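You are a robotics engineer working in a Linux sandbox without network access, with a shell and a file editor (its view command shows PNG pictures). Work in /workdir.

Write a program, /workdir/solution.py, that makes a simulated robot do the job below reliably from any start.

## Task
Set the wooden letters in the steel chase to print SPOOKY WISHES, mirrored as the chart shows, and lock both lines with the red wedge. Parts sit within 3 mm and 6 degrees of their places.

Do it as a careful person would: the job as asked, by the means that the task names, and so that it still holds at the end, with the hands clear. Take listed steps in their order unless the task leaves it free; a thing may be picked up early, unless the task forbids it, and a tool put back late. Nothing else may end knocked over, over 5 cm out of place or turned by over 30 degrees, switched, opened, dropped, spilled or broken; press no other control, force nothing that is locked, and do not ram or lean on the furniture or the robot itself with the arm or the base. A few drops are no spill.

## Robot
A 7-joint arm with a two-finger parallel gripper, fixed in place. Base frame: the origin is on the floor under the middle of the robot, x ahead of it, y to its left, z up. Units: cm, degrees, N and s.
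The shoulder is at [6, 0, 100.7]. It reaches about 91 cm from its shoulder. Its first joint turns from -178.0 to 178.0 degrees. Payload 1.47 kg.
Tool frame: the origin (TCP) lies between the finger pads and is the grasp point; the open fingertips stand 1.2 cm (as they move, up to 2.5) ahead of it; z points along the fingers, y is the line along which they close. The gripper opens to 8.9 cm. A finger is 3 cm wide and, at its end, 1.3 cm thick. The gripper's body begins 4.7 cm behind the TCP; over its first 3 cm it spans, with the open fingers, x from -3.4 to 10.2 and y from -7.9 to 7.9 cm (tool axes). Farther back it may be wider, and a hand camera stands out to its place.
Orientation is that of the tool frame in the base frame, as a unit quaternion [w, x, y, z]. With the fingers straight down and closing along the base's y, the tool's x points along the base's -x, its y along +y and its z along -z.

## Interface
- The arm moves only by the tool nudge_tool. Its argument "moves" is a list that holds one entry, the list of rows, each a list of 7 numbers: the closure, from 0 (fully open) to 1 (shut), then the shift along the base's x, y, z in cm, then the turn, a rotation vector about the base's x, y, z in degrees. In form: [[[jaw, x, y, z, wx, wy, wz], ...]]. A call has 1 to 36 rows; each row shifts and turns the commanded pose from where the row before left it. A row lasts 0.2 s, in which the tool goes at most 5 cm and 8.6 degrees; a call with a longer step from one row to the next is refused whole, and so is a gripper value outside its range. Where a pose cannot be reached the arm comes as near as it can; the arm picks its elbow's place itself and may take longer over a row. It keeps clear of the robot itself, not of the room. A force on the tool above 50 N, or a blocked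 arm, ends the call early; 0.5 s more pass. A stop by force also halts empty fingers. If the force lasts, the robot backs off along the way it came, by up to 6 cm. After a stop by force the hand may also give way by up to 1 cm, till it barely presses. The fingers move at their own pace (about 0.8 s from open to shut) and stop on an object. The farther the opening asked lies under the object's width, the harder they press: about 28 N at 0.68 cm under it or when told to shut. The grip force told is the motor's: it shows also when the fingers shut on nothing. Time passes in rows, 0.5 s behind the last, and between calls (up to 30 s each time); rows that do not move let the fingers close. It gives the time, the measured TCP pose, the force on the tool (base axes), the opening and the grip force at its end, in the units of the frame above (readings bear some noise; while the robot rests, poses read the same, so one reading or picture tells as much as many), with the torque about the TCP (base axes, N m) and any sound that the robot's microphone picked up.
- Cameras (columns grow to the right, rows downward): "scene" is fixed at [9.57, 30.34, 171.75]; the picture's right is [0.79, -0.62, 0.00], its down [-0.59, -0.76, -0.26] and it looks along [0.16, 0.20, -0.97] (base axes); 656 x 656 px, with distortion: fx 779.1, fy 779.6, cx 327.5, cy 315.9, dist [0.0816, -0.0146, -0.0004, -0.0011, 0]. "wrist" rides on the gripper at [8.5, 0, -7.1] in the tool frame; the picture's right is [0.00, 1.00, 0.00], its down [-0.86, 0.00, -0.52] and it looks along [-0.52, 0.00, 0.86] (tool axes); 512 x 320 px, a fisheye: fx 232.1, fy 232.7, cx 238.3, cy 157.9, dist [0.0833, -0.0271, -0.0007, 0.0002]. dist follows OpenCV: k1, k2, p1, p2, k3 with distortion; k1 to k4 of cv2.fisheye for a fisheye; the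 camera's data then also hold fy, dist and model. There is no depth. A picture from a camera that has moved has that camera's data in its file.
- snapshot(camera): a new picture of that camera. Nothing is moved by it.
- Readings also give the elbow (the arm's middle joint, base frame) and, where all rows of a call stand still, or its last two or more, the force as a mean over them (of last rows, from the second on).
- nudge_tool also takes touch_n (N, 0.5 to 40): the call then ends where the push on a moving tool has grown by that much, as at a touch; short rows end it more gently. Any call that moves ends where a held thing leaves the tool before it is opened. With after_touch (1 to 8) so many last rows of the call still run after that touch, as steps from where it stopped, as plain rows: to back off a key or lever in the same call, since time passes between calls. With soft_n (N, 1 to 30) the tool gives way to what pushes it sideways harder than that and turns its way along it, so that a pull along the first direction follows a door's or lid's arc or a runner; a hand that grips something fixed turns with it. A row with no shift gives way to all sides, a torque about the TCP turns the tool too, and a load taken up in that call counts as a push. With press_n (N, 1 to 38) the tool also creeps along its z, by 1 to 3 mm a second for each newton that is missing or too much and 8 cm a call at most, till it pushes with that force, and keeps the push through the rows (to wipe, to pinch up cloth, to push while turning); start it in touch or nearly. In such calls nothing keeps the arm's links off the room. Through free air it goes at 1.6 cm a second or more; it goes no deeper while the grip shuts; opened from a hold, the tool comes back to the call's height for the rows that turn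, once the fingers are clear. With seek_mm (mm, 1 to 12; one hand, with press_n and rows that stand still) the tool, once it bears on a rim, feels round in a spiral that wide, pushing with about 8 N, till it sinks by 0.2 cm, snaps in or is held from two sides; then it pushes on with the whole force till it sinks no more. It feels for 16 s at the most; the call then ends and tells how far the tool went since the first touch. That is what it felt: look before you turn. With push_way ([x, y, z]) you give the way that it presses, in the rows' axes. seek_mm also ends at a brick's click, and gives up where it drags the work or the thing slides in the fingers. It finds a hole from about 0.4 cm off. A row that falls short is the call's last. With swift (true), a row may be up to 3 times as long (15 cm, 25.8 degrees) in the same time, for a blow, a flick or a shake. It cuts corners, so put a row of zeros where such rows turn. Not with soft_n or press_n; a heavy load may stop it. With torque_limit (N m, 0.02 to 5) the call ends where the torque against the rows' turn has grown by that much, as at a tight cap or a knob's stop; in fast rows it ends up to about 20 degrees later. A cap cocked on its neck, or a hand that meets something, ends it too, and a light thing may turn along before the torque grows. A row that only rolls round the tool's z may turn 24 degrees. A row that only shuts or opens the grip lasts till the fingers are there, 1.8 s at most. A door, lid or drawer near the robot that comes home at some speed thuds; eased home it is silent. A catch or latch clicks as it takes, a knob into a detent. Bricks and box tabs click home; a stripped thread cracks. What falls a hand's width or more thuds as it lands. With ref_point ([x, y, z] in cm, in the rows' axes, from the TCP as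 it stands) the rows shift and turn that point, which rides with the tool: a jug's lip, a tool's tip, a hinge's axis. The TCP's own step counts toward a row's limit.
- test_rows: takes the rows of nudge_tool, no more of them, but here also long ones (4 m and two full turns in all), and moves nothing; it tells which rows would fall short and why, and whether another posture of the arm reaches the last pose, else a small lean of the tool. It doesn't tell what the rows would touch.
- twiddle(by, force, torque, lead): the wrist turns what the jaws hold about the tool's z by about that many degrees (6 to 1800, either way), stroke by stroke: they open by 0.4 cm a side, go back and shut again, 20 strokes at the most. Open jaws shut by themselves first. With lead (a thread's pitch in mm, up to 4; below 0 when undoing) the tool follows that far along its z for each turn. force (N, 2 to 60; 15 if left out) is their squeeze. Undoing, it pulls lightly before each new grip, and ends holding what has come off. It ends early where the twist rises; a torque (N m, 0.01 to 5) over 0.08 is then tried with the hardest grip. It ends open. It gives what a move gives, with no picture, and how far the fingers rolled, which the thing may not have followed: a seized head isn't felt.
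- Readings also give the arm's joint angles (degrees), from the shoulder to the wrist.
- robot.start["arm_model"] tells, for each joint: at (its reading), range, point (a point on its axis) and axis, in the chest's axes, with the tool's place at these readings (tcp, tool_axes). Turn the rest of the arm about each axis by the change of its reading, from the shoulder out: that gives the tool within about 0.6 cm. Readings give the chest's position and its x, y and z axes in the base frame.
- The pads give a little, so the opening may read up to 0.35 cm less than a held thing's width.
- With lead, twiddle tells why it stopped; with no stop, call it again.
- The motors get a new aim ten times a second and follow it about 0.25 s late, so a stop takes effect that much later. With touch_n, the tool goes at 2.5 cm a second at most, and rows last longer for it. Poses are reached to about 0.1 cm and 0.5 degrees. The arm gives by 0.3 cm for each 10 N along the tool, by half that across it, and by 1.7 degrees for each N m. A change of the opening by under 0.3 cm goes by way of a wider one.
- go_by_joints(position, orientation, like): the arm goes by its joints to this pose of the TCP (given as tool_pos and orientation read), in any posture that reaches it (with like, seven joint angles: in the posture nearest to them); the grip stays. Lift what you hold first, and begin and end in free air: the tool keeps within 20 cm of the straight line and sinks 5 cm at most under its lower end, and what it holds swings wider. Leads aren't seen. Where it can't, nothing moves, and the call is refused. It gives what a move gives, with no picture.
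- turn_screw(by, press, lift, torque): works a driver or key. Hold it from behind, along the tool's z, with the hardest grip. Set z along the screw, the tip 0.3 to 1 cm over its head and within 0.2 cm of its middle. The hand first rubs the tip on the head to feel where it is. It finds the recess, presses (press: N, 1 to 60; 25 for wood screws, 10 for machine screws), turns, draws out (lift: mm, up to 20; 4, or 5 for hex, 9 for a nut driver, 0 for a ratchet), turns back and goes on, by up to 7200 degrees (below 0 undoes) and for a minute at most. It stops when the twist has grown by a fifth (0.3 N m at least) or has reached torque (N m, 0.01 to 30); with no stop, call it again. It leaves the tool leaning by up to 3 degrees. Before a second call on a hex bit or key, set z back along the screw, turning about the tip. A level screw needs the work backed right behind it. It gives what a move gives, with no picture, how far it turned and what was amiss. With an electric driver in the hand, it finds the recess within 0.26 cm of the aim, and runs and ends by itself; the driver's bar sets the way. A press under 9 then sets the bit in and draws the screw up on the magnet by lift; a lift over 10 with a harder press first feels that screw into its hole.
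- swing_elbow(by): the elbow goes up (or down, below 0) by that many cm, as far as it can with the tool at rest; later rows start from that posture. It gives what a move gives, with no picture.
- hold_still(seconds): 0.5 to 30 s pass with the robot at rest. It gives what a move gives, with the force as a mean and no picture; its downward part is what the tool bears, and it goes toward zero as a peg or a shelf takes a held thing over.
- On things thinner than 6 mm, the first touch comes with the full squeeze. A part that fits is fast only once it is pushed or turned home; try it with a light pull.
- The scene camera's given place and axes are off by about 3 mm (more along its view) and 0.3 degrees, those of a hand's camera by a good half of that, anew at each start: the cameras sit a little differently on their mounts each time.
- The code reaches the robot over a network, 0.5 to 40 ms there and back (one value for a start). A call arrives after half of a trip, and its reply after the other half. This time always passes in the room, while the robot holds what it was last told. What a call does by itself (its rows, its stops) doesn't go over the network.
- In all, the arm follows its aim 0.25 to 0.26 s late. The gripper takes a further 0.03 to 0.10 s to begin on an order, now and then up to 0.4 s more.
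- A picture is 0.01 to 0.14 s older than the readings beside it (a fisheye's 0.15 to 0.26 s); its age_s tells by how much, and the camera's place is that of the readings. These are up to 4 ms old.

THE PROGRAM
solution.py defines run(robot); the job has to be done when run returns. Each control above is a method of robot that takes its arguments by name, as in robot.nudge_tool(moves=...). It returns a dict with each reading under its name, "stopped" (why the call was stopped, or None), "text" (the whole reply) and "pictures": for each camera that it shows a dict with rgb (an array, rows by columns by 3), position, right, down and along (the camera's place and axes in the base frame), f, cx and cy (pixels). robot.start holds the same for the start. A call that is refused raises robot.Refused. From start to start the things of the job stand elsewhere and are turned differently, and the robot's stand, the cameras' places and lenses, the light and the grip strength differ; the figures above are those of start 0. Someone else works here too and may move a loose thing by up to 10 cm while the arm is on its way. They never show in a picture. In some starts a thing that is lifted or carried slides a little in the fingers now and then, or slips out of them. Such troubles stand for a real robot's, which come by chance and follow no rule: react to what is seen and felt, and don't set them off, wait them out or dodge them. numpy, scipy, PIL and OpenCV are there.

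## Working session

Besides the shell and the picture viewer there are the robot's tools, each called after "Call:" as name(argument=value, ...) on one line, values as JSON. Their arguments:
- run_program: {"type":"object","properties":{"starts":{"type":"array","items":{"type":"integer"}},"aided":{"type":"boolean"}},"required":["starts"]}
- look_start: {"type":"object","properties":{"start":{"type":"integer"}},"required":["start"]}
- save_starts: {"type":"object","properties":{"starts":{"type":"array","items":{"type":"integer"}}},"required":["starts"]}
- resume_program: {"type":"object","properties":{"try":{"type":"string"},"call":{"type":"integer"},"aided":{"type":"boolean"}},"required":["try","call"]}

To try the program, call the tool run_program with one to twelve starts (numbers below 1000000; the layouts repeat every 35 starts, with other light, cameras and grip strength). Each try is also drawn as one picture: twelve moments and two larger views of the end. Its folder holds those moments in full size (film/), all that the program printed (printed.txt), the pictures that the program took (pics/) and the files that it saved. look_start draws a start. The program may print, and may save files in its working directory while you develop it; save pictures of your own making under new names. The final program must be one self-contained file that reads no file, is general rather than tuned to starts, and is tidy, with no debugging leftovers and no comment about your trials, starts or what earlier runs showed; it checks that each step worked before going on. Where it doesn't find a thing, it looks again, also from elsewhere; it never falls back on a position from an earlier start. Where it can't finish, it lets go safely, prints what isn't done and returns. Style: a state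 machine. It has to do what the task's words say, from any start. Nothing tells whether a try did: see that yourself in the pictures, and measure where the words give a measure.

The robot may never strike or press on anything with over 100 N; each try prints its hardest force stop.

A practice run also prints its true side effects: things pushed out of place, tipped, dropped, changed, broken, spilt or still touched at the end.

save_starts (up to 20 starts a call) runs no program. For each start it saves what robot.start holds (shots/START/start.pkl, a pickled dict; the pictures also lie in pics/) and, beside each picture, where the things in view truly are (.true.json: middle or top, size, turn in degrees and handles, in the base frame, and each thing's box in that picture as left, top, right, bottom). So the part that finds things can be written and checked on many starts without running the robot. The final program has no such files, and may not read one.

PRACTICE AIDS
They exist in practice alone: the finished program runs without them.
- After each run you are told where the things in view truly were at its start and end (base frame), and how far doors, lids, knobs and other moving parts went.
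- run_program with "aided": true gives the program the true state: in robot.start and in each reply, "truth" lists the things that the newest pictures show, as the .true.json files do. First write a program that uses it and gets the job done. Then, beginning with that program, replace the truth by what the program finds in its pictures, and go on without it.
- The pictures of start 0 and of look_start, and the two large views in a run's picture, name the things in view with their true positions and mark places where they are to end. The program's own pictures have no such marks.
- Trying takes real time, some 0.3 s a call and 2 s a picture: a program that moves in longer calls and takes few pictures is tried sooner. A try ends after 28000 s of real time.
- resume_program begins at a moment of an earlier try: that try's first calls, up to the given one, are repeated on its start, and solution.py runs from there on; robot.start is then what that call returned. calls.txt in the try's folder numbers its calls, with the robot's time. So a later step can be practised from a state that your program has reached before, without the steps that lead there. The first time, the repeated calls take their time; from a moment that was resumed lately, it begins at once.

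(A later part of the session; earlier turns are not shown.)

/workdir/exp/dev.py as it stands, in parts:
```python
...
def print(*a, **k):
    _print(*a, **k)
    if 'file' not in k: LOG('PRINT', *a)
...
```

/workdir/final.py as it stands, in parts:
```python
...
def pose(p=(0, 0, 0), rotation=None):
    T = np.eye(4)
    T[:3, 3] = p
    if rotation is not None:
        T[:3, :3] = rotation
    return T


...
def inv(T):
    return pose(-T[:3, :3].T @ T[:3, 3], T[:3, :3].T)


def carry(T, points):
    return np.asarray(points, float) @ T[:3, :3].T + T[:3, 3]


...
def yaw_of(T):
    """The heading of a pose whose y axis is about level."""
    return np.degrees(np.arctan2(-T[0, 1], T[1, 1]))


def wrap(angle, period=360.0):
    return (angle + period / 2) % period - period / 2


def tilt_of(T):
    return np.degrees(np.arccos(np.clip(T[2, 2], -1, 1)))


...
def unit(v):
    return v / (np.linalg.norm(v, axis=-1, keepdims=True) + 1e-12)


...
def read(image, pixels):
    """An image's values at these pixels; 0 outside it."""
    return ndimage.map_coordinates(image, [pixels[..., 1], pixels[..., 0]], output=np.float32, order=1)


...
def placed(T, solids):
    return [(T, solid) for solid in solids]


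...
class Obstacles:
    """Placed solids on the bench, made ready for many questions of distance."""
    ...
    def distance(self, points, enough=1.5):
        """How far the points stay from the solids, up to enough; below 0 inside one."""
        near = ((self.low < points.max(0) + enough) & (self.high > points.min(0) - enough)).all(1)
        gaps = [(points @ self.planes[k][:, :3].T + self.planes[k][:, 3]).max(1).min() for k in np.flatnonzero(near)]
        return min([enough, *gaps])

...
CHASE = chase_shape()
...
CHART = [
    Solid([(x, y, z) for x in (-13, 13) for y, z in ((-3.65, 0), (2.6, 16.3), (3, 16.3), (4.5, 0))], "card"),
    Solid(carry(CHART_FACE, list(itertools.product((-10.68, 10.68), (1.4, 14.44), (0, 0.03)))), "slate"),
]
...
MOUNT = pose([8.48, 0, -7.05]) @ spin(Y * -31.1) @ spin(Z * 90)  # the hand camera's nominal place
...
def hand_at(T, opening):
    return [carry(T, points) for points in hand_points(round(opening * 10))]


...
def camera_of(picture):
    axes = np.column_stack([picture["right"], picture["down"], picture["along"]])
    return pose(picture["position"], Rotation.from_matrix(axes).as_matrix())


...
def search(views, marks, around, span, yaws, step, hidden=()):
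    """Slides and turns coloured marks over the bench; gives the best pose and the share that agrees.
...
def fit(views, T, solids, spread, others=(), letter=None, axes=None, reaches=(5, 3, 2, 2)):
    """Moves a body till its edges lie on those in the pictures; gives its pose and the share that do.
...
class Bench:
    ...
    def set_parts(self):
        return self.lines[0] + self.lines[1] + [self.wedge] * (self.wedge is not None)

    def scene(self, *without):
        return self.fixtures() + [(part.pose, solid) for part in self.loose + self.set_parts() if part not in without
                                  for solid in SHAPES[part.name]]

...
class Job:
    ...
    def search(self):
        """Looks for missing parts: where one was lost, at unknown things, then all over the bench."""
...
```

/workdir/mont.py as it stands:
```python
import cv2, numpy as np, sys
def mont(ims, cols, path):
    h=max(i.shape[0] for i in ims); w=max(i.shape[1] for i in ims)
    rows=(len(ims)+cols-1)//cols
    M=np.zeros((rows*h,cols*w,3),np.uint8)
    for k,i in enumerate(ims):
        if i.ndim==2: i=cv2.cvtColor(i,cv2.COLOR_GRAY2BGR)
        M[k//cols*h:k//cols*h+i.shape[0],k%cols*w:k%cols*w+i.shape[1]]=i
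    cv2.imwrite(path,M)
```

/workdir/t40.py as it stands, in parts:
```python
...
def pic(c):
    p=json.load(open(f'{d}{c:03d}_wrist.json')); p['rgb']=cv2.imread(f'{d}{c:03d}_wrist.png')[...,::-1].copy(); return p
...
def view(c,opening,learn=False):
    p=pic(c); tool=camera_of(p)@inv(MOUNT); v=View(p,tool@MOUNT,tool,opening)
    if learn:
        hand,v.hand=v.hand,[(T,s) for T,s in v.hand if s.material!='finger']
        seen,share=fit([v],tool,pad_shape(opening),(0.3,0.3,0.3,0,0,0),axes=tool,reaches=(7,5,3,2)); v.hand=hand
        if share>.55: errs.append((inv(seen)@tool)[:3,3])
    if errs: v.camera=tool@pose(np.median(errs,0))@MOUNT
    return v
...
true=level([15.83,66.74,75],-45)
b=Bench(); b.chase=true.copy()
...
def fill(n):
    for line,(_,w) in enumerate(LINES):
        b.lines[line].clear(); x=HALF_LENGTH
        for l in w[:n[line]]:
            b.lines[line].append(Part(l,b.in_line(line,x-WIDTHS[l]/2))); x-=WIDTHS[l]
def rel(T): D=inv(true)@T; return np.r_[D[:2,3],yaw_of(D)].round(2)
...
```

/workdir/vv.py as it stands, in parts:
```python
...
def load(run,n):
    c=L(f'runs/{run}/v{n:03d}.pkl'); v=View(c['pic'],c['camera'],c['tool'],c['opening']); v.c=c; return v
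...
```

```bash
cd /workdir && sed -n '140,290p' runs/036_start315/log.txt | grep -v ' test ' | cut -c1-170 | head -80; sed -n '290,425p' runs/036_start315/log.txt | grep ' test ' | cut -c1-170 | awk 'NR%20==1'
```

```text
  plan O [33.44 -3.27  0.  ] yaw 69.4 tilt 0 | G [-0.5   0.    3.63] yaw -180.0 tilt 0.0 op 4.2 | goal [-0.36  2.35  0.5 ] yaw 0.0 tilt 0 True cpu 0.5
APPROACH O
    #121 204s n1  [-3.49  2.29  7.16] yaw -90.1 tilt 170 F [-0. -1. -1.] op 4.24 J [129  44  63  21]  
    #123 208s n15  [33.1  -3.55  6.72] yaw -110.6 tilt 180 F [-1.  0.  1.] op 4.24 J [115  46  55  -2]  
    #124 view 23 
      read_block 0.91 O [33.42 -3.16  0.  ] yaw 67.6 tilt 0 flip 0.000
  plan O [33.42 -3.16  0.  ] yaw 67.6 tilt 0 | G [-0.5   0.    3.63] yaw -180.0 tilt 0.0 op 4.2 | goal [-0.36  2.35  0.5 ] yaw 0.0 tilt 0 True cpu 2.7
GRASP O
    #127 213s n6  [33.13 -3.52  6.7 ] yaw -112.3 tilt 180 F [ 0. -0.  0.] op 4.24 J [115  46  55  -1]  
    #128 215s n9 5 [33.08 -3.53  3.8 ] yaw -112.4 tilt 180 F [ 0.  1. -0.] op 4.24 J [118  50  52  -3]  
    #129 217s n1  [33.08 -3.57  3.78] yaw -112.4 tilt 180 F [ 1. -0.  0.] op 2.81 J [118  50  52  -3]  
    #130 218s n5  [33.13 -3.46  6.67] yaw -112.4 tilt 180 F [ 0. -0. -0.] op 2.81 J [115  46  55  -1]  
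BRING O
    #132 221s n14  [10.63  0.22  7.66] yaw -155.7 tilt 180 F [-2. -2. -1.] op 1.98 J [117  53  71  66] stopped in row 10: the held thing left the tool; the commanded pose
PRINT bring: the arm was stopped on its way
RECOVER O
    #133 223s n7  [11.05  0.35 10.81] yaw -156.0 tilt 180 F [ 1.  0. -0.] op 1.98 J [114  52  74  67]  
CHOOSE 
SEARCH 
    #136 226s n10  [ 6.1  -2.33 15.18] yaw -150.0 tilt 158 F [ 1. -0. -1.] op 1.98 J [106  38  76  76]  
    #137 view 24 
    #140 230s n9  [-2.62 -4.43 16.27] yaw -120.0 tilt 158 F [-0.  1.  1.] op 1.98 J [111  35  66  56]  
    #141 view 25 
    #144 235s n7  [-14.83  -5.37  16.12] yaw -89.8 tilt 158 F [ 0. -0. -0.] op 1.98 J [121  37  64  37]  
    #145 view 26 
    #148 242s n13  [ 9.94 11.92 16.33] yaw -89.8 tilt 158 F [-0. -0. -0.] op 1.98 J [123  43  53   6]  
    #149 view 27 
    #152 251s n25  [22.27  5.99 13.04] yaw -0.0 tilt 155 F [-0. -1. -0.] op 1.98 J [134  11  77 -76]  
    #153 view 28 
    #159 258s n23  [27.39  6.77 13.88] yaw -120.0 tilt 172 F [0. 0. 0.] op 1.98 J [126  44  84  20]  
    #160 view 29 
    #163 268s n23  [29.    1.76 12.98] yaw 120.2 tilt 155 F [-0. -0.  1.] op 1.98 J [103  75  49 110]  
    #164 view 30 
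    #167 274s n11  [31.57  5.94 13.1 ] yaw 180.0 tilt 155 F [ 1. -0.  0.] op 1.98 J [121  65  82  59]  
    #168 view 31 
      find_loose O 0.79 err 0.2 t180/180 | [26.8   6.1   2.15] yaw 19.5 tilt 180 spot [39.133187530835386, 52.13695494578771, 76.39999999999978]
  loose W[39. 14.]0/0.86 Y[14. -6.]0/0.85 S[22. -2.]0/0.84 K[22.  7.]0/0.86 H[16.  1.]0/0.86 I[13. 15.]0/0.83 E[16.  8.]0/0.83 S[11. -1.]0/0.84 wedge[33.  7.]0/0.00 O[27.
CHOOSE 
  plan O [26.8   6.1   2.15] yaw 19.5 tilt 180 | G [ 1.15  0.   -1.25] yaw -0.0 tilt 160.0 op 4.2 | goal [28.22 -0.51  1.57] yaw -77.6 tilt 105 False cpu 5.4
APPROACH O
    #170 296s n1  [31.57  5.94 13.11] yaw 180.0 tilt 155 F [-1. -1.  1.] op 4.2 J [121  65  82  59]  
    #172 304s n33  [25.66  5.6   6.19] yaw 19.5 tilt 160 F [-0. -0. -0.] op 4.2 J [140   9  51 -95]  
    #173 view 32 
  plan O [26.96  6.1   2.15] yaw 20.3 tilt 180 | G [ 1.15  0.   -1.25] yaw -0.0 tilt 160.0 op 4.2 | goal [28.22 -0.51  1.57] yaw -77.6 tilt 105 False cpu 7.5
GRASP O
    #176 313s n6  [25.89  5.85  6.45] yaw 20.2 tilt 160 F [ 0. -1.  0.] op 4.2 J [142   8  51 -95]  
    #177 316s n9 5 [25.75  5.73  3.4 ] yaw 20.2 tilt 160 F [ 1.  0. -0.] op 4.2 J [143   9  48 -95]  
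    #178 317s n1  [25.74  5.73  3.42] yaw 20.3 tilt 160 F [-0. -0.  1.] op 2.8 J [142   9  48 -95]  
    #179 319s n5  [25.79  5.68  6.52] yaw 20.3 tilt 160 F [ 0.  1. -0.] op 2.8 J [141   8  51 -96]  
BRING O
    #181 325s n27  [28.34 -1.43  6.76] yaw -77.6 tilt 125 F [ 0.  1. -1.] op 2.8 J [ 131  166   26 -148]  
SET_DOWN O
    #182 326s n2  [28.33 -1.45  6.75] yaw -77.6 tilt 125 F [ 0. -0.  0.] op 2.8 J [ 130  165   26 -147]  
    #183 331s n19 4 [28.47 -1.41  3.04] yaw -77.6 tilt 125 F [-1. -1.  2.] op 2.8 J [ 130  166   32 -141]  
    #184 332s n1  [28.49 -1.43  3.02] yaw -77.6 tilt 125 F [0. 1. 0.] op 3.39 J [ 130  166   32 -141]  
    #185 334s n7  [28.35 -1.49  5.96] yaw -77.6 tilt 125 F [-1. -0.  0.] op 3.39 J [ 128  164   28 -142]  
CHOOSE O
  plan O [28.28 -0.56  1.06] yaw -77.6 tilt 90 | G [ 1.15  0.   -1.25] yaw -0.0 tilt 160.0 op 4.2 | goal [28.22 -0.51  1.57] yaw -77.6 tilt 105 False cpu 0.0
SEARCH O
    #188 338s n13  [28.16 -4.86 15.47] yaw -90.0 tilt 158 F [-0. -0.  0.] op 3.39 J [ 176  172  -39 -157]  
    #189 view 33 
    #209 348s n8  [27.99 -6.86 11.32] yaw -89.9 tilt 145 F [ 0.  0. -1.] op 3.39 J [ 153  140  -15 -115]  
    #210 view 34 
    #231 362s n13  [26.71 -1.4  13.81] yaw -120.3 tilt 171 F [0. 0. 0.] op 3.39 J [ 174  176  -66 -132]  
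    #232 view 35 
    #253 372s n13  [21.16 -3.34 11.13] yaw -149.8 tilt 145 F [ 1. -1.  1.] op 3.39 J [154 165 -68 -81]  
    #254 view 36 
    #273 380s n9  [25.97 -0.55 13.49] yaw -150.1 tilt 171 F [-0. -0. -0.] op 3.39 J [ 174  176  -76 -102]  
    #274 view 37 
      find_loose O 0.84 err 0.1 t90/90 | [28.18 -0.35  1.06] yaw -76.7 tilt 90 spot [36.05301459077457, 47.56563921806861, 76.39999999999986]
  loose W[39. 14.]0/0.86 Y[14. -6.]0/0.85 S[22. -2.]0/0.84 K[22.  7.]0/0.84 H[16.  1.]0/0.83 I[13. 15.]0/0.86 E[16.  8.]0/0.85 S[11. -1.]0/0.84 wedge[33.  7.]0/0.00 O[28.
CHOOSE O
  plan O [28.28 -0.56  1.06] yaw -77.6 tilt 90 | G [ 1.15  0.   -1.25] yaw -0.0 tilt 160.0 op 4.2 | goal [28.22 -0.51  1.57] yaw -77.6 tilt 105 False cpu 0.0
UNWIND O
    #279 410s n12  [19.22 -2.59 18.3 ] yaw -120.0 tilt 158 F [ 0. -0. -0.] op 3.39 J [ 173  164  -63 -114]  
    #280 view 38 
    #281 test row 1, 2, 3 (row 1: joint 3, 6 at its end (1 is at the shoulder); short by 0.6 cm and 0.0 degrees; another posture of the arm reaches the la
    #301 test row 1, 2, 3, 4, 5 (row 1: joint 3, 6 at its end (1 is at the shoulder); short by 1.2 cm and 0.0 degrees; another posture of the arm reaches 
    #321 test row 1, 2, 3 (row 1: joint 3, 6 at its end (1 is at the shoulder); short by 5.6 cm and 0.0 degrees; another posture of the arm reaches the la
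    #341 test row 3, 4, 5, 6 (row 3: joint 3, 5 at its end (1 is at the shoulder); short by 4.9 cm and 8.0 degrees; another posture of the arm reaches the
    #361 test row 1, 2, 3, 4, 5 (row 1: joint 3, 6 at its end (1 is at the shoulder); short by 10.2 cm and 0.0 degrees; another posture of the arm reaches
    #381 test row 2, 3, 4, 5 (row 2: joint 3, 6 at its end (1 is at the shoulder); short by 21.2 cm and 0.0 degrees; another posture of the arm reaches th
    #401 test row 1, 2, 3, 4, 5, 6 (row 1: joint 3 at its end (1 is at the shoulder); short by 21.2 cm and 0.0 degrees; another posture of the arm reaches
```

```bash
cd /workdir && cat > t42.py <<'E'
from t40 import *
def refit(v):
    T,share=fit([v],b.chase,CHASE,(0.25,0.25,0,0,0,0.3),[i for i in b.scene() if i[1] not in CHASE])
    if share>.4:
        for p in b.set_parts(): p.pose=T@inv(b.chase)@p.pose
        b.chase=T
    return f'{rel(T)[:2]}{share:.2f}'
V={c:view(c,o) for c,o in ((320,3.4),(335,2.75),(366,3.4),(370,3.4),(374,3.4),(381,3.4))}
for y0 in (-1.2,-.9,-0.7,-.5,-0.4,-.3,0.1,0.2,0.3,0.4,0.5,0.7,1.0):
    b.chase=true@pose([0.15,y0,0]); fill((6,4))
    print(y0,*[refit(v) for v in list(V.values())[1:]])
E
python t42.py; python - <<'E'
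import json
t=json.load(open('/workdir/start0/pics/000_scene.true.json')) if __import__('os').path.exists('/workdir/start0/pics/000_scene.true.json') else None
import glob
for f in glob.glob('/workdir/shots/0/pics/*.true.json'):
    t=json.load(open(f)); t=t.get('things',t) if isinstance(t,dict) else t
    print(f,[x for x in t if 'chart' in x['name']])
import pickle
for r in ('036_start315',):
    last=None
    for f in sorted(glob.glob(f'/workdir/runs/{r}/v*.pkl')):
        t=pickle.load(open(f,'rb'))['truth'] or []; t=t.get('things',t) if isinstance(t,dict) else t
        c=[(x['centre'],x.get('turn',x.get('yaw'))) for x in t if 'chart' in x['name']]
        if c and c!=last: print(f[-8:],c); last=c
E
```

```text
10 [ 0.12 -0.1  -0.11]
-1.2 [-0.02 -1.03]0.37 [ 0.07 -0.98]0.50 [ 0.1  -1.17]0.51 [ 0.28 -1.44]0.49 [ 0.04 -1.3 ]0.51
-0.9 [-0.02 -1.03]0.35 [ 0.07 -0.98]0.42 [ 0.1  -1.17]0.51 [ 0.28 -1.44]0.49 [ 0.04 -1.3 ]0.51
-0.7 [ 0.   -0.67]0.27 [ 0.07 -0.17]0.88 [ 0.1 -0.1]0.89 [ 0.21 -0.1 ]0.76 [ 0.05 -0.03]0.74
-0.5 [ 0.   -0.67]0.32 [ 0.07 -0.17]0.88 [ 0.1 -0.1]0.89 [ 0.21 -0.1 ]0.76 [ 0.05 -0.03]0.74
-0.4 [-0.08 -0.02]0.60 [ 0.07 -0.17]0.89 [ 0.1 -0.1]0.89 [ 0.21 -0.1 ]0.76 [ 0.05 -0.03]0.74
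-0.3 [-0.08 -0.03]0.60 [ 0.07 -0.17]0.87 [ 0.1 -0.1]0.89 [ 0.21 -0.1 ]0.76 [ 0.05 -0.03]0.74
0.1 [-0.08 -0.03]0.69 [ 0.07 -0.17]0.80 [ 0.1 -0.1]0.86 [ 0.21 -0.1 ]0.76 [ 0.05 -0.03]0.74
0.2 [-0.08 -0.02]0.60 [ 0.07 -0.17]0.89 [ 0.1 -0.1]0.89 [ 0.21 -0.1 ]0.76 [ 0.05 -0.03]0.74
0.3 [-0.08 -0.02]0.60 [ 0.07 -0.17]0.89 [ 0.1 -0.1]0.89 [ 0.21 -0.1 ]0.76 [ 0.05 -0.03]0.74
0.4 [-0.19  0.14]0.39 [ 0.07 -0.17]0.75 [ 0.1 -0.1]0.89 [ 0.21 -0.1 ]0.76 [ 0.05 -0.03]0.74
0.5 [-0.04  0.42]0.37 [0.07 0.73]0.54 [0.1  0.49]0.46 [ 0.23 -0.07]0.85 [ 0.05 -0.04]0.85
0.7 [-0.12  0.57]0.39 [0.08 0.93]0.49 [0.09 1.24]0.47 [0.27 1.27]0.45 [0.04 1.21]0.59
1.0 [-0.13  1.12]0.31 [0.08 0.92]0.46 [0.09 1.24]0.47 [0.27 1.27]0.45 [0.04 1.21]0.59
/workdir/shots/0/pics/000_wrist.true.json []
/workdir/shots/0/pics/000_scene.true.json []
v002.pkl [([20.7, 79.4, 83.1], -35.0)]
v096.pkl [([20.9, 79.6, 83.1], -34.0)]
```

```bash
cd /workdir && grep -E '^ +#[0-9]+ [0-9]+s|^[A-Z]' runs/036_start315/log.txt | head -100 | awk '/^[A-Z]/{s=$1" "$2; next} {match($0,/J \[[^]]*\]/); j=substr($0,RSTART,RLENGTH); match($0,/\[[^]]*\] yaw [^ ]* tilt [0-9]*/); print $1,s,substr($0,RSTART,RLENGTH),j}' | awk 'NR<=48' | cut -c1-110; grep -l swing_elbow -r src* exp runs/*/solution.py 2>/dev/null | head -3
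```

```text
#2 LOCATE   J [ 20  21  48 -16]
#4 LOCATE   J [ 58 -52  64  72]
#8 SURVEY  [17.08  4.63 18.29] yaw -89.8 tilt 158 J [ 56 -49  49  54]
#12 SURVEY  [32.85  6.72 18.35] yaw -89.8 tilt 158 J [ 62 -44  42  36]
#16 SURVEY  [34.14 -6.57 18.32] yaw -89.8 tilt 158 J [112 -39  34  36]
#20 SURVEY  [18.21 -6.38 18.4 ] yaw -89.8 tilt 158 J [108 -10  31  35]
#24 SEARCH  [29.02  6.86 12.93] yaw 0.1 tilt 155 J [138   6  71 -79]
#31 SEARCH  [34.67  7.53 13.86] yaw -119.9 tilt 172 J [127  42  84  14]
#35 SEARCH  [35.65  2.6  13.02] yaw 119.8 tilt 155 J [105  75  51 103]
#39 SEARCH  [37.61  7.64 12.96] yaw 179.9 tilt 155 J [123  64  86  56]
#44 STUDY S [23.23 -5.82  6.88] yaw 180.0 tilt 158 J [106  40  66  88]
#47 APPROACH S [23.23 -5.82  6.89] yaw 180.0 tilt 158 J [106  40  66  88]
#49 APPROACH S [28.18 -5.61  6.81] yaw -179.7 tilt 180 J [108  53  59  68]
#53 GRASP S [28.19 -5.61  6.81] yaw 179.2 tilt 180 J [108  53  59  69]
#54 GRASP S [28.28 -5.56  3.61] yaw 179.2 tilt 180 J [112  57  56  67]
#55 GRASP S [28.28 -5.56  3.61] yaw 179.1 tilt 180 J [112  57  56  67]
#56 GRASP S [28.16 -5.63  6.45] yaw 179.2 tilt 180 J [108  53  59  69]
#58 BRING S [5.59 2.53 7.78] yaw -0.1 tilt 180 J [148  27  65 -72]
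#60 INSERT S [5.66 2.44 7.85] yaw -0.1 tilt 180 J [148  27  65 -72]
#61 INSERT S [5.69 2.41 4.19] yaw -0.1 tilt 180 J [148  29  62 -73]
#62 SLIDE S [5.93 2.42 4.16] yaw -0.1 tilt 180 J [148  29  62 -73]
#63 RELEASE S [5.76 2.43 4.28] yaw -0.1 tilt 180 J [148  29  61 -73]
#64 RELEASE S [5.79 2.59 6.91] yaw -0.1 tilt 180 J [147  28  65 -73]
#67 APPROACH P [5.8  2.49 6.91] yaw -0.2 tilt 180 J [147  28  65 -73]
#69 APPROACH P [27.1   6.04  6.79] yaw -28.8 tilt 180 J [138  34  59 -69]
#73 GRASP P [27.2   6.07  6.83] yaw -28.4 tilt 180 J [138  34  60 -69]
#74 GRASP P [27.05  6.2   3.69] yaw -28.4 tilt 180 J [140  35  57 -69]
#75 GRASP P [27.05  6.2   3.71] yaw -28.4 tilt 180 J [140  35  56 -69]
#76 GRASP P [27.01  6.3   6.65] yaw -28.5 tilt 180 J [138  34  59 -68]
#78 BRING P [3.14 2.42 7.94] yaw -179.9 tilt 180 J [120  54  78 101]
#80 INSERT P [2.95 2.37 7.94] yaw -180.0 tilt 180 J [120  54  78 101]
#81 INSERT P [2.97 2.31 4.32] yaw -180.0 tilt 180 J [122  55  74 100]
#82 SLIDE P [3.55 2.36 4.23] yaw 179.9 tilt 180 J [121  56  74  99]
#83 RELEASE P [3.57 2.36 4.23] yaw 179.9 tilt 180 J [121  56  74  99]
#84 RELEASE P [3.67 2.31 7.26] yaw 179.9 tilt 180 J [120  54  77 100]
#87 APPROACH O [3.68 2.34 7.26] yaw -179.8 tilt 180 J [120  54  77 100]
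#89 APPROACH O [17.38 13.49  6.59] yaw -67.4 tilt 160 J [137  53  42 -33]
#93 GRASP O [17.44 13.78  6.55] yaw -76.8 tilt 160 J [134  52  42 -22]
#94 GRASP O [17.33 13.46  3.41] yaw -76.8 tilt 160 J [136  54  40 -23]
#95 GRASP O [17.34 13.49  3.45] yaw -76.8 tilt 160 J [136  54  40 -23]
#96 GRASP O [17.37 13.55  6.64] yaw -76.8 tilt 160 J [133  53  42 -22]
#98 BRING O [0.15 2.   7.92] yaw -89.7 tilt 160 J [124  46  46  15]
#100 INSERT O [0.17 2.2  7.96] yaw -89.6 tilt 160 J [124  46  46  15]
#101 INSERT O [0.28 2.23 4.08] yaw -89.8 tilt 160 J [126  48  42  14]
#102 SLIDE O [-0.15  2.08  4.01] yaw -89.8 tilt 160 J [126  48  43  15]
#103 RELEASE O [-0.16  2.09  4.02] yaw -89.8 tilt 160 J [126  48  43  15]
#104 RELEASE O [-0.05  2.19  7.27] yaw -89.8 tilt 160 J [124  46  46  15]
#108 CHECK O [ 4.39 -3.06 12.61] yaw -89.8 tilt 158 J [115  42  40  13]
exp/e4.py
runs/010_start1/solution.py
runs/010_start15/solution.py
```

```bash
cd /workdir && cat > t43.py <<'E'
from t40 import *
for c in (366,370,374,381,386,390,394,398,422):
    p=pic(c); C=camera_of(p); T=C@inv(MOUNT); sight=T[:3,:3]@unit(Z-0.4*X)
    t=(76.65-C[2,3])/sight[2]
    print(c,round(t,1),carry(inv(true),C[:3,3]+t*sight).round(2),round(wrap(yaw_of(T)+45,30),2))
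print('S,H mid',(6.99-3.1-1.33-0.9+6.99-3.1-1.33-1.8-1.185)/2)
for c in (291,313,320,335,404,427,452,459):
    p=pic(c); T=camera_of(p)@inv(MOUNT); print(c,carry(inv(true),T[:3,3]).round(2),round(wrap(yaw_of(T)+45),2),round(tilt_of(T),1))
E
python t43.py; grep -n -E 'view (9[456]) ' runs/036_start315/log.txt; awk '/view 94 /{f=1} f{print} /view 96 /{exit}' runs/036_start315/log.txt | grep -v ' test ' | cut -c1-170; grep -n swing -A6 exp/e4.py | head -40; cat runs/010_start1/printed.txt | cut -c1-200 | head -20
```

```text
10 [ 0.12 -0.1  -0.11]
366 20.9 [ 1.44 -2.47  1.65] 0.02
370 20.8 [ 1.83 -2.51  1.65] 0.14
374 20.9 [ 2.01 -2.36  1.65] -0.05
381 20.9 [ 2.06 -2.37  1.65] -0.29
386 23.4 [26.93 11.15  1.65] 0.12
390 23.9 [ 3.1  -2.38  1.65] 0.1
394 24.0 [ 0.98 -2.24  1.65] 0.14
398 23.3 [13.69 -2.68  1.65] 0.07
422 15.4 [ 1.86 -2.41  1.65] -0.36
S,H mid 0.6175000000000004
291 [ 1.69 -2.57  8.18] -0.46 150.3
313 [-1.06 -2.54  7.93] 0.09 179.5
320 [-0.45 -2.45  7.3 ] 0.19 179.8
335 [-3.28 -2.32  7.72] 179.92 179.8
404 [-0.7  -2.61  7.51] 0.72 179.8
427 [ 2.15 -2.44  7.35] -0.51 179.7
452 [ 1.9  -2.37  7.7 ] 0.16 179.9
459 [ 2.46 -2.39  7.12] -0.23 180.0
1992:    #1946 view 94 
2000:    #1952 view 95 
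2019:    #1969 view 96 
    #1946 view 94 
      refit [0.08 0.01] 0.05 [15.73 66.59] -44.77
  slack -0.01
CHOOSE W
  plan I [12.5 15.1  0. ] yaw -15.4 tilt 0 | G [ 0.   -2.16  4.12] yaw -90.0 tilt 60.0 op 2.0 | goal [16. -4.  0.] yaw 25.6 tilt 0 False cpu 13.0
APPROACH I
    #1949 1235s n1  [ 5.89 -2.35  7.51] yaw 0.2 tilt 160 F [ 0.  0. -0.] op 2.02 J [ 39  -8  38 -58]  
    #1951 1241s n24  [12.07 13.09  7.17] yaw -105.4 tilt 120 F [-0.  0. -0.] op 2.02 J [-70  59  12  31]  
    #1952 view 95 
      read_block 0.95 I [12.56 15.08  0.  ] yaw -14.3 tilt 0 flip 0.000
  plan I [12.56 15.08  0.  ] yaw -14.3 tilt 0 | G [ 0.   -2.    3.72] yaw -90.0 tilt 60.0 op 2.0 | goal [16. -4.  0.] yaw 25.6 tilt 0 False cpu 11.3
GRASP I
    #1956 1254s n6  [12.14 13.18  6.78] yaw -104.5 tilt 120 F [-1.  0.  1.] op 2.02 J [-68  59  10  29]  
    #1957 1256s n9 5 [12.26 13.22  3.94] yaw -104.0 tilt 120 F [-0. -0. -0.] op 2.02 J [-66  60   7  30]  
    #1958 1257s n1  [12.27 13.23  3.93] yaw -104.0 tilt 120 F [ 0.  0. -0.] op 1.34 J [-66  60   7  30]  
    #1959 1259s n5  [12.13 13.14  6.69] yaw -104.0 tilt 120 F [-0. -1. -1.] op 1.34 J [-68  61   9  27]  
BRING I
    #1961 1262s n10  [16.78 -5.74  7.64] yaw -64.3 tilt 120 F [-0. -0.  0.] op 1.34 J [-20  -6 -60  13]  
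SET_DOWN I
    #1962 1262s n2  [16.98 -5.7   7.46] yaw -64.3 tilt 120 F [0. 0. 0.] op 1.34 J [-20  -6 -60  13]  
    #1963 1267s n19 4 [16.94 -5.75  3.77] yaw -64.3 tilt 120 F [-0. -0.  2.] op 1.34 J [-18  -4 -65  14]  
    #1964 1268s n1  [16.88 -5.72  3.68] yaw -64.3 tilt 120 F [-0. -0.  0.] op 1.94 J [-18  -4 -64  14]  
    #1965 1270s n7  [16.95 -5.69  6.54] yaw -64.3 tilt 120 F [ 0. -0. -0.] op 1.96 J [-18  -5 -61  12]  
CHOOSE I
  plan I [16.05 -3.95  0.  ] yaw 25.6 tilt 0 | G [ 0.   -2.    3.72] yaw -90.0 tilt 60.0 op 2.0 | goal [16. -4.  0.] yaw 25.6 tilt 0 False cpu 0.0
UNWIND I
    #1968 1274s n14  [24.61 -2.48 18.31] yaw -59.6 tilt 158 F [ 1. -0. -0.] op 1.96 J [ -41 -144  -51  137]  
    #1969 view 96 
10:        r=robot.swing_elbow(by=40); a.note(r); print(r['text']); a.aim=a.tool.copy()
11-    c=robot.start['pictures']['scene']; lg=np.log(cv2.GaussianBlur(c['rgb'],(0,0),1.5).astype(np.float32)+8); lum=lg.mean(2)
12-    hi=lum>np.percentile(lum,70); ch=lg-np.median(lg[hi]-lum[hi][:,None],0); A=ch[...,0]-ch[...,1]; B=ch[...,2]-ch[...,1]
13-    m=((A>.05)&(B>.17)&(B>A)).astype(np.uint8)
14-    g=np.arange(-95,96.); P=np.stack([*np.meshgrid(g,g),np.full((191,191),75.)],-1)
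15-    uv,ok=proj(c,P); o=cv2.remap(m,uv[...,0].astype(np.float32),uv[...,1].astype(np.float32),cv2.INTER_NEAREST)*ok
16-    o=cv2.morphologyEx(o.astype(np.uint8),cv2.MORPH_CLOSE,np.ones((5,5)))
[72.0, 55.9, -105.8, 107.6, 52.9, 92.6, 138.6] [18.08, 20.55, 118.29]
time: 1.6
tool_pos: [53.47, -2.04, 99.81]
orientation: [0.0, 0.0, 1.0, 0.0]
ft_force: [-0.4, -0.6, -0.5]
wrist_torque: [0.0, -0.03, 0.0]
opening: 8.88
grasp_force: 0.1
joint angles: [87.5, 7.1, -93.1, 111.8, 7.6, 68.7, 171.5]
elbow: [11.41, 3.04, 129.67]
out of reach, approached as far as the arm can: row 1
chest position: [0.08, 0.04, 100.66]
chest axes: [[1.0, 0.0, 0.0], [0.0, 1.0, 0.0], [0.0, 0.0, 1.0]]
mat 42.00000762939453 51.999996185302734 24.041629791259766 60.81117630004883 135.0
go uvz [ 75.19 -22.17  26.  ] err [-0.04 -0.18  0.  ] yaw 45.0 F [-0.3 -0.   0.2] M [ 0.03 -0.03 -0.03] op 8.88 0.0  2.5 [] 
go uvz [59.02 -9.6  25.13] err [-0.05 -0.05  0.01] yaw 157.7 F [ 0.6 -0.1  0.4] M [0.07 0.01 0.  ] op 8.88 0.0  6.0 [] 
s0 uvz [42.75  2.63 24.3 ] err [-0.15 -0.27  0.07] yaw -90.0 F [-0.3 -0.1 -0.3] M [0.04 0.   0.  ] op 8.88 0.0  10.2 [] 
[144.2, -29.2, -92.0, 114.1, -42.0, 47.7, 25.3]
s1 uvz [28.84  2.65 24.36] err [-0.06 -0.24  0.13] yaw -90.0 F [-0.2  0.2 -0.2] M [ 0.02  0.01 -0.01] op 8.88 0.0  12.2 [] 
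[166.0, -25.2, -99.0, 110.8, -42.7, 49.7, 40.4]
```

```bash
cd /workdir && cat > t44.py <<'E'
import pickle,glob,numpy as np,cv2
from final import *
from mont import mont
np.set_printoptions(suppress=True,precision=2)
r='036_start315'
L=lambda k:pickle.load(open(f'runs/{r}/v{k:03d}.pkl','rb'))
for k in range(88,99):
    t=L(k)['truth'] or []; t=t.get('things',t) if isinstance(t,dict) else t
    print(k,[(x['centre'],x.get('turn',x.get('yaw'))) for x in t if 'chart' in x['name']],end=' ')
v=L(95); print('\nchart est',v['chart'][:3,3],yaw_of(v['chart']),'chase',v['chase'][:3,3],yaw_of(v['chase']))
O=Obstacles(placed(v['chart'],CHART))
(name,P,_),G,goal,line=v['plan']
for T in (v['tool'],P@G):
    f,b=hand_at(T,2.0); print(O.distance(f,9),O.distance(b,9))
    d=np.array([O.distance(p[None],9) for p in b]); print(carry(inv(T),b[d.argmin()]),carry(inv(v['chart']),b[d.argmin()]))
mont([L(k)['pic']['rgb'][...,::-1] for k in (94,95,96,97)],2,'m.png')
E
python t44.py; ls runs/036_start315/film; grep -h refit runs/036_start*/log.txt | wc -l; python - <<'E'
import re,numpy as np,glob
np.set_printoptions(suppress=True,precision=2)
for f in sorted(glob.glob('/workdir/runs/036_*/log.txt')):
    A=np.array([[float(x) for x in re.findall(r'-?\d+\.\d*',l)] for l in open(f) if 'refit' in l])
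    first=[l for l in open(f) if l.startswith('  chase')][0]; q=[float(x) for x in re.findall(r'-?\d+\.\d*',first)][:4]
    m=np.median(A[:,3:],0); a=np.radians(m[2]); R=np.array([[np.cos(a),-np.sin(a)],[np.sin(a),np.cos(a)]])
    D=(A[:,3:5]-m[:2])@R
    print(f[-20:-8],len(A),'first',((np.array(q[:2])-m[:2])@R),round(q[3]-m[2],2),'sd',D.std(0),'max',abs(D).max(0),'yaw',abs(A[:,5]-m[2]).max().round(2))
E
```

```text
88 [([20.7, 79.4, 83.1], -35.0)] 89 [([20.7, 79.4, 83.1], -35.0)] 90 [([20.7, 79.4, 83.1], -35.0)] 91 [([20.7, 79.4, 83.1], -35.0)] 92 [] 93 [([20.7, 79.4, 83.1], -35.0)] 94 [([20.7, 79.4, 83.1], -35.0)] 95 [([20.7, 79.4, 83.1], -35.0)] 96 [([20.9, 79.6, 83.1], -34.0)] 97 [([20.9, 79.6, 83.1], -34.0)] 98 [([20.9, 79.6, 83.1], -34.0)] 
chart est [20.54 79.31 75.  ] -35.06818058374875 chase [15.73 66.59 75.  ] -44.77325481765164
1.7276210195277564 1.1465193069804798
[-1.8  -3.   -0.85] [14.04 -2.58  6.  ]
1.6070840488995284 0.43179710548810135
[ 0.26 -3.73 -1.84] [13.33 -2.09  5.26]
00_0s.png
01_33s.png
02_102s.png
03_146s.png
04_208s.png
05_348s.png
06_510s.png
07_819s.png
08_960s.png
09_1124s.png
10_1389s.png
11_1571s.png
125
036_start303 32 first [0.01 0.07] -0.05 sd [0.06 0.05] max [0.17 0.15] yaw 0.32
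036_start312 25 first [-0.01  0.12] -0.1 sd [0.06 0.06] max [0.16 0.13] yaw 0.51
036_start315 34 first [-0.11  0.15] -0.07 sd [0.1  0.05] max [0.48 0.15] yaw 0.21
036_start321 34 first [-0.14  0.16] -0.07 sd [0.07 0.06] max [0.15 0.13] yaw 0.3
```

View /workdir/m.png

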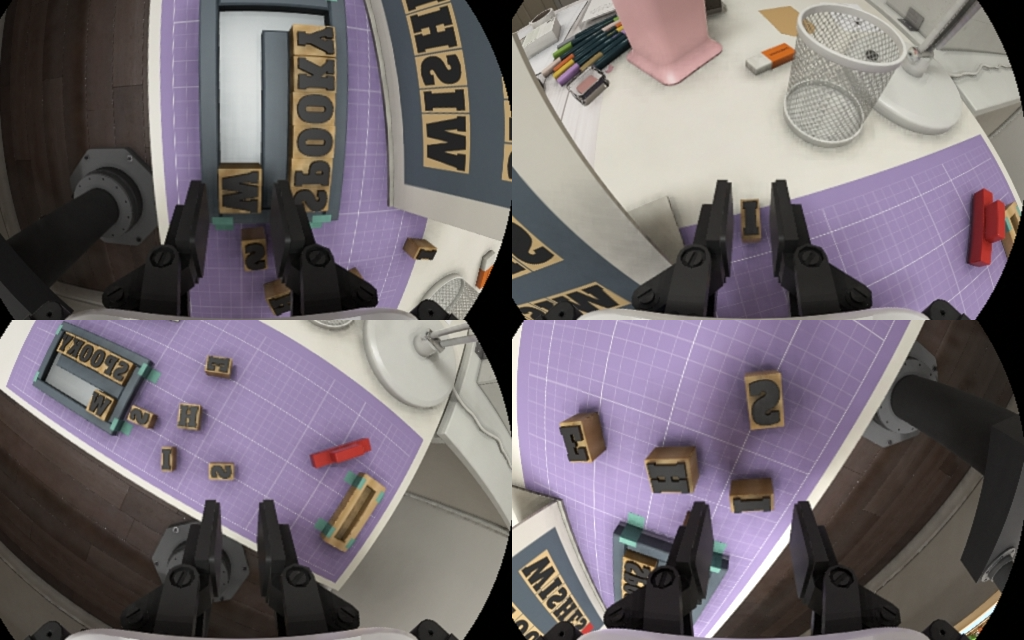

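```bash
cd /workdir && cat > t45.py <<'E'
import pickle,glob,re,sys,numpy as np,os
pat=sys.argv[1:] or ['0[23]*']
n=0
for r in sorted(sum([glob.glob('runs/'+p) for p in pat],[])):
    seq=[]
    for f in sorted(glob.glob(r+'/v*.pkl')):
        try: t=pickle.load(open(f,'rb'))['truth'] or []
        except Exception: continue
        t=t.get('things',t) if isinstance(t,dict) else t
        c=[(tuple(x['centre'][:2]),x.get('turn',x.get('yaw'))) for x in t if 'chart' in x['name']]
        if c and (not seq or c!=seq[-1][1]): seq.append((f[-7:-4],c))
    n+=bool(seq)
    if len(seq)>1: print(r,seq)
print(n,'runs with chart truth')
E
python t45.py; python - <<'E'
import glob,re,numpy as np
out=[]
for f in sorted(glob.glob('/workdir/runs/03*/log.txt')):
    J=np.array([[int(x) for x in m.split()] for m in re.findall(r'J \[([^\]]*)\]',open(f).read())])
    if len(J): out.append('%s:%d/%d'%(f.split('/')[3].replace('_start','_'),np.percentile(abs(J[:,0]),50),abs(J[:,0]).max()))
print(' '.join(out))
E
```

```text
runs/026_start142 [('002', [((35.4, 74.0), -43.0)]), ('016', [((35.6, 74.2), -42.0)])]
runs/031_start175 [('002', [((20.7, 79.4), -35.0)]), ('039', [((20.8, 79.5), -34.0)])]
runs/031_start177 [('002', [((35.4, 74.0), -43.0)]), ('016', [((35.6, 74.2), -42.0)])]
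runs/036_start315 [('002', [((20.7, 79.4), -35.0)]), ('096', [((20.9, 79.6), -34.0)])]
44 runs with chart truth
031_175:113/153 031_176:41/84 031_177:18/87 031_179:37/92 031_180:130/174 031_190:36/101 031_192:22/94 031_195:60/157 031_197:130/161 031_200:130/160 031_205:130/154 031_207:15/65 032_215:56/110 032_217:24/97 032_225:40/144 032_233:134/153 033_229:134/152 033_230:63/140 033_232:133/153 033_242:115/146 033_250:65/90 033_260:16/148 034_246:23/85 034_249:25/92 034_253:133/153 034_258:22/143 034_264:136/162 034_271:125/153 036_303:139/153 036_312:26/121 036_315:37/176 036_321:42/87
```

```bash
cd /workdir && python - <<'E'
import glob,re,numpy as np
np.set_printoptions(suppress=True,precision=0)
num=lambda s:np.array([float(x) for x in re.findall(r'-?\d+\.?\d*',s)])
for f in sorted(glob.glob('/workdir/runs/0[123]*/log.txt')):
    L=open(f).read().split('\n'); name=None; prev=None
    for i,l in enumerate(L):
        if l.startswith(('BRING','INSERT','GRASP','SLIDE','SET_DOWN')): st=l
        m=re.search(r'\[([^\]]*)\] yaw',l) if re.match(r'\s+#\d+ \d+s',l) else None
        if m and 'left the tool' in l and len(st.split())>1:
            nm=st.split()[1]; p=num(m.group(1))
            nxt=next((x for x in L[i:] if (x.startswith('  plan '+nm+' ') and L[L.index(x,i)-1].split()[0] in('CHOOSE',) and len(L[L.index(x,i)-1].split())==1)),None)
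            q=re.search(r'\[([^\]]*)\] yaw \S+ tilt (\d+)',nxt) if nxt else None
            print(f.split('/')[3],st[:12],'from',prev,'stop',p,re.search(r' n(\d+)',l).group(1),re.search(r'row (\d+)',l).group(1),'->',num(q.group(1))[:2] if q else None,q.group(2) if q else '')
        if m: prev=num(m.group(1))
E
```

```text
015_start32 BRING wedge from [-6.  0.  9.] stop [-6.  0. 10.] 30 17 -> None 
015_start5 BRING Y from [11. 10.  7.] stop [5. 4. 8.] 30 16 -> [7. 6.] 0
026_start141 GRASP Y from [10. 12.  4.] stop [10. 12.  7.] 5 5 -> [35.  4.] 0
026_start144 BRING I from [33.  6.  7.] stop [ 2. -2.  7.] 17 17 -> None 
026_start146 GRASP W from [31.  9.  4.] stop [31.  9.  7.] 5 5 -> [31.  9.] 0
026_start146 BRING W from [31.  9.  7.] stop [18.  3.  7.] 20 11 -> [29.  3.] 180
026_start146 BRING W from [27.  5.  6.] stop [29. -3.  6.] 26 26 -> [29.  3.] 180
026_start146 BRING W from [28.  3.  6.] stop [31. -1.  6.] 27 25 -> [31. -1.] 90
026_start146 BRING H from [14. -2.  7.] stop [ 4. -2.  8.] 18 11 -> [12. -3.] 0
026_start150 BRING W from [20.  6.  7.] stop [15. -0.  7.] 35 24 -> [16.  1.] 0
026_start174 BRING O from [21. -0.  7.] stop [8. 1. 8.] 13 7 -> [22. -0.] 0
026_start174 BRING E from [29.  0.  6.] stop [-4. -2.  7.] 16 14 -> [10. -3.] 0
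031_start175 BRING I from [12. 13.  7.] stop [29. -2.  7.] 13 12 -> [21.  7.] 90
031_start195 GRASP wedge from [31. -3.  5.] stop [31. -3.  8.] 5 5 -> [31. -3.] 0
031_start197 BRING P from [18.  1.  7.] stop [10.  2.  8.] 22 12 -> [14.  1.] 0
031_start197 GRASP Y from [18. -1.  4.] stop [18. -1.  7.] 5 5 -> [16. -2.] 0
031_start205 GRASP P from [11. -5.  4.] stop [11. -5.  7.] 5 5 -> [10. -5.] 0
032_start233 BRING W from [11. -7.  7.] stop [ 5. -2.  7.] 28 28 -> [ 5. -3.] 32
033_start229 BRING K from [41. 10.  7.] stop [18.  3.  8.] 36 20 -> [24.  4.] 0
033_start229 INSERT S from [ 1. -3.  5.] stop [ 1. -3.  5.] 5 4 -> [ 1. -2.] 0
033_start242 INSERT O from [-0.  2.  6.] stop [-0.  2.  6.] 2 1 -> [-0.  2.] 0
033_start260 BRING S from [11. -3.  7.] stop [12. -3.  7.] 22 2 -> [11. -2.] 0
033_start260 BRING H from [10. 12.  6.] stop [10. 12.  6.] 7 1 -> [ 9. 13.] 0
033_start260 BRING S from [38. 12.  8.] stop [-5. -2.  8.] 36 36 -> [-4. -3.] 90
034_start246 BRING O from [12.  1.  7.] stop [12.  1.  7.] 15 1 -> [13. -2.] 90
034_start246 BRING O from [13. -1.  7.] stop [1. 2. 8.] 15 13 -> [ 4. -2.] 145
034_start246 GRASP E from [31. -2.  7.] stop [ 2. -2.  8.] 11 11 -> [12. -1.] 180
034_start246 BRING S from [25. -5.  7.] stop [-2. -3.  8.] 17 14 -> [10. -3.] 0
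034_start246 BRING S from [11. -3.  7.] stop [11. -3.  7.] 11 1 -> [13. -2.] 90
034_start246 GRASP wedge from [33.  6.  5.] stop [33.  6.  8.] 5 5 -> [32.  6.] 0
034_start264 GRASP S from [15.  7.  4.] stop [16.  7.  7.] 5 5 -> [18.  4.] 90
034_start264 BRING H from [-1. -2.  8.] stop [15. -0.  9.] 24 19 -> None 
034_start264 BRING S from [30.  0.  7.] stop [ 3. -2.  8.] 14 11 -> [21. -0.] 0
036_start312 BRING O from [18.  0.  7.] stop [14.  1. 10.] 24 10 -> [17.  1.] 0
036_start312 BRING O from [17.  1.  7.] stop [13. -2.  8.] 16 7 -> [11. -8.] 0
036_start312 BRING K from [33. -2.  7.] stop [ 3. -3.  8.] 32 24 -> [14. -1.] 180
036_start312 BRING K from [23.  2.  7.] stop [21.  2. 13.] 33 7 -> None 
036_start315 BRING O from [33. -3.  7.] stop [11.  0.  8.] 14 10 -> [27.  6.] 180
036_start315 BRING K from [22.  7.  7.] stop [2. 3. 8.] 18 14 -> [11.  5.] 0
```

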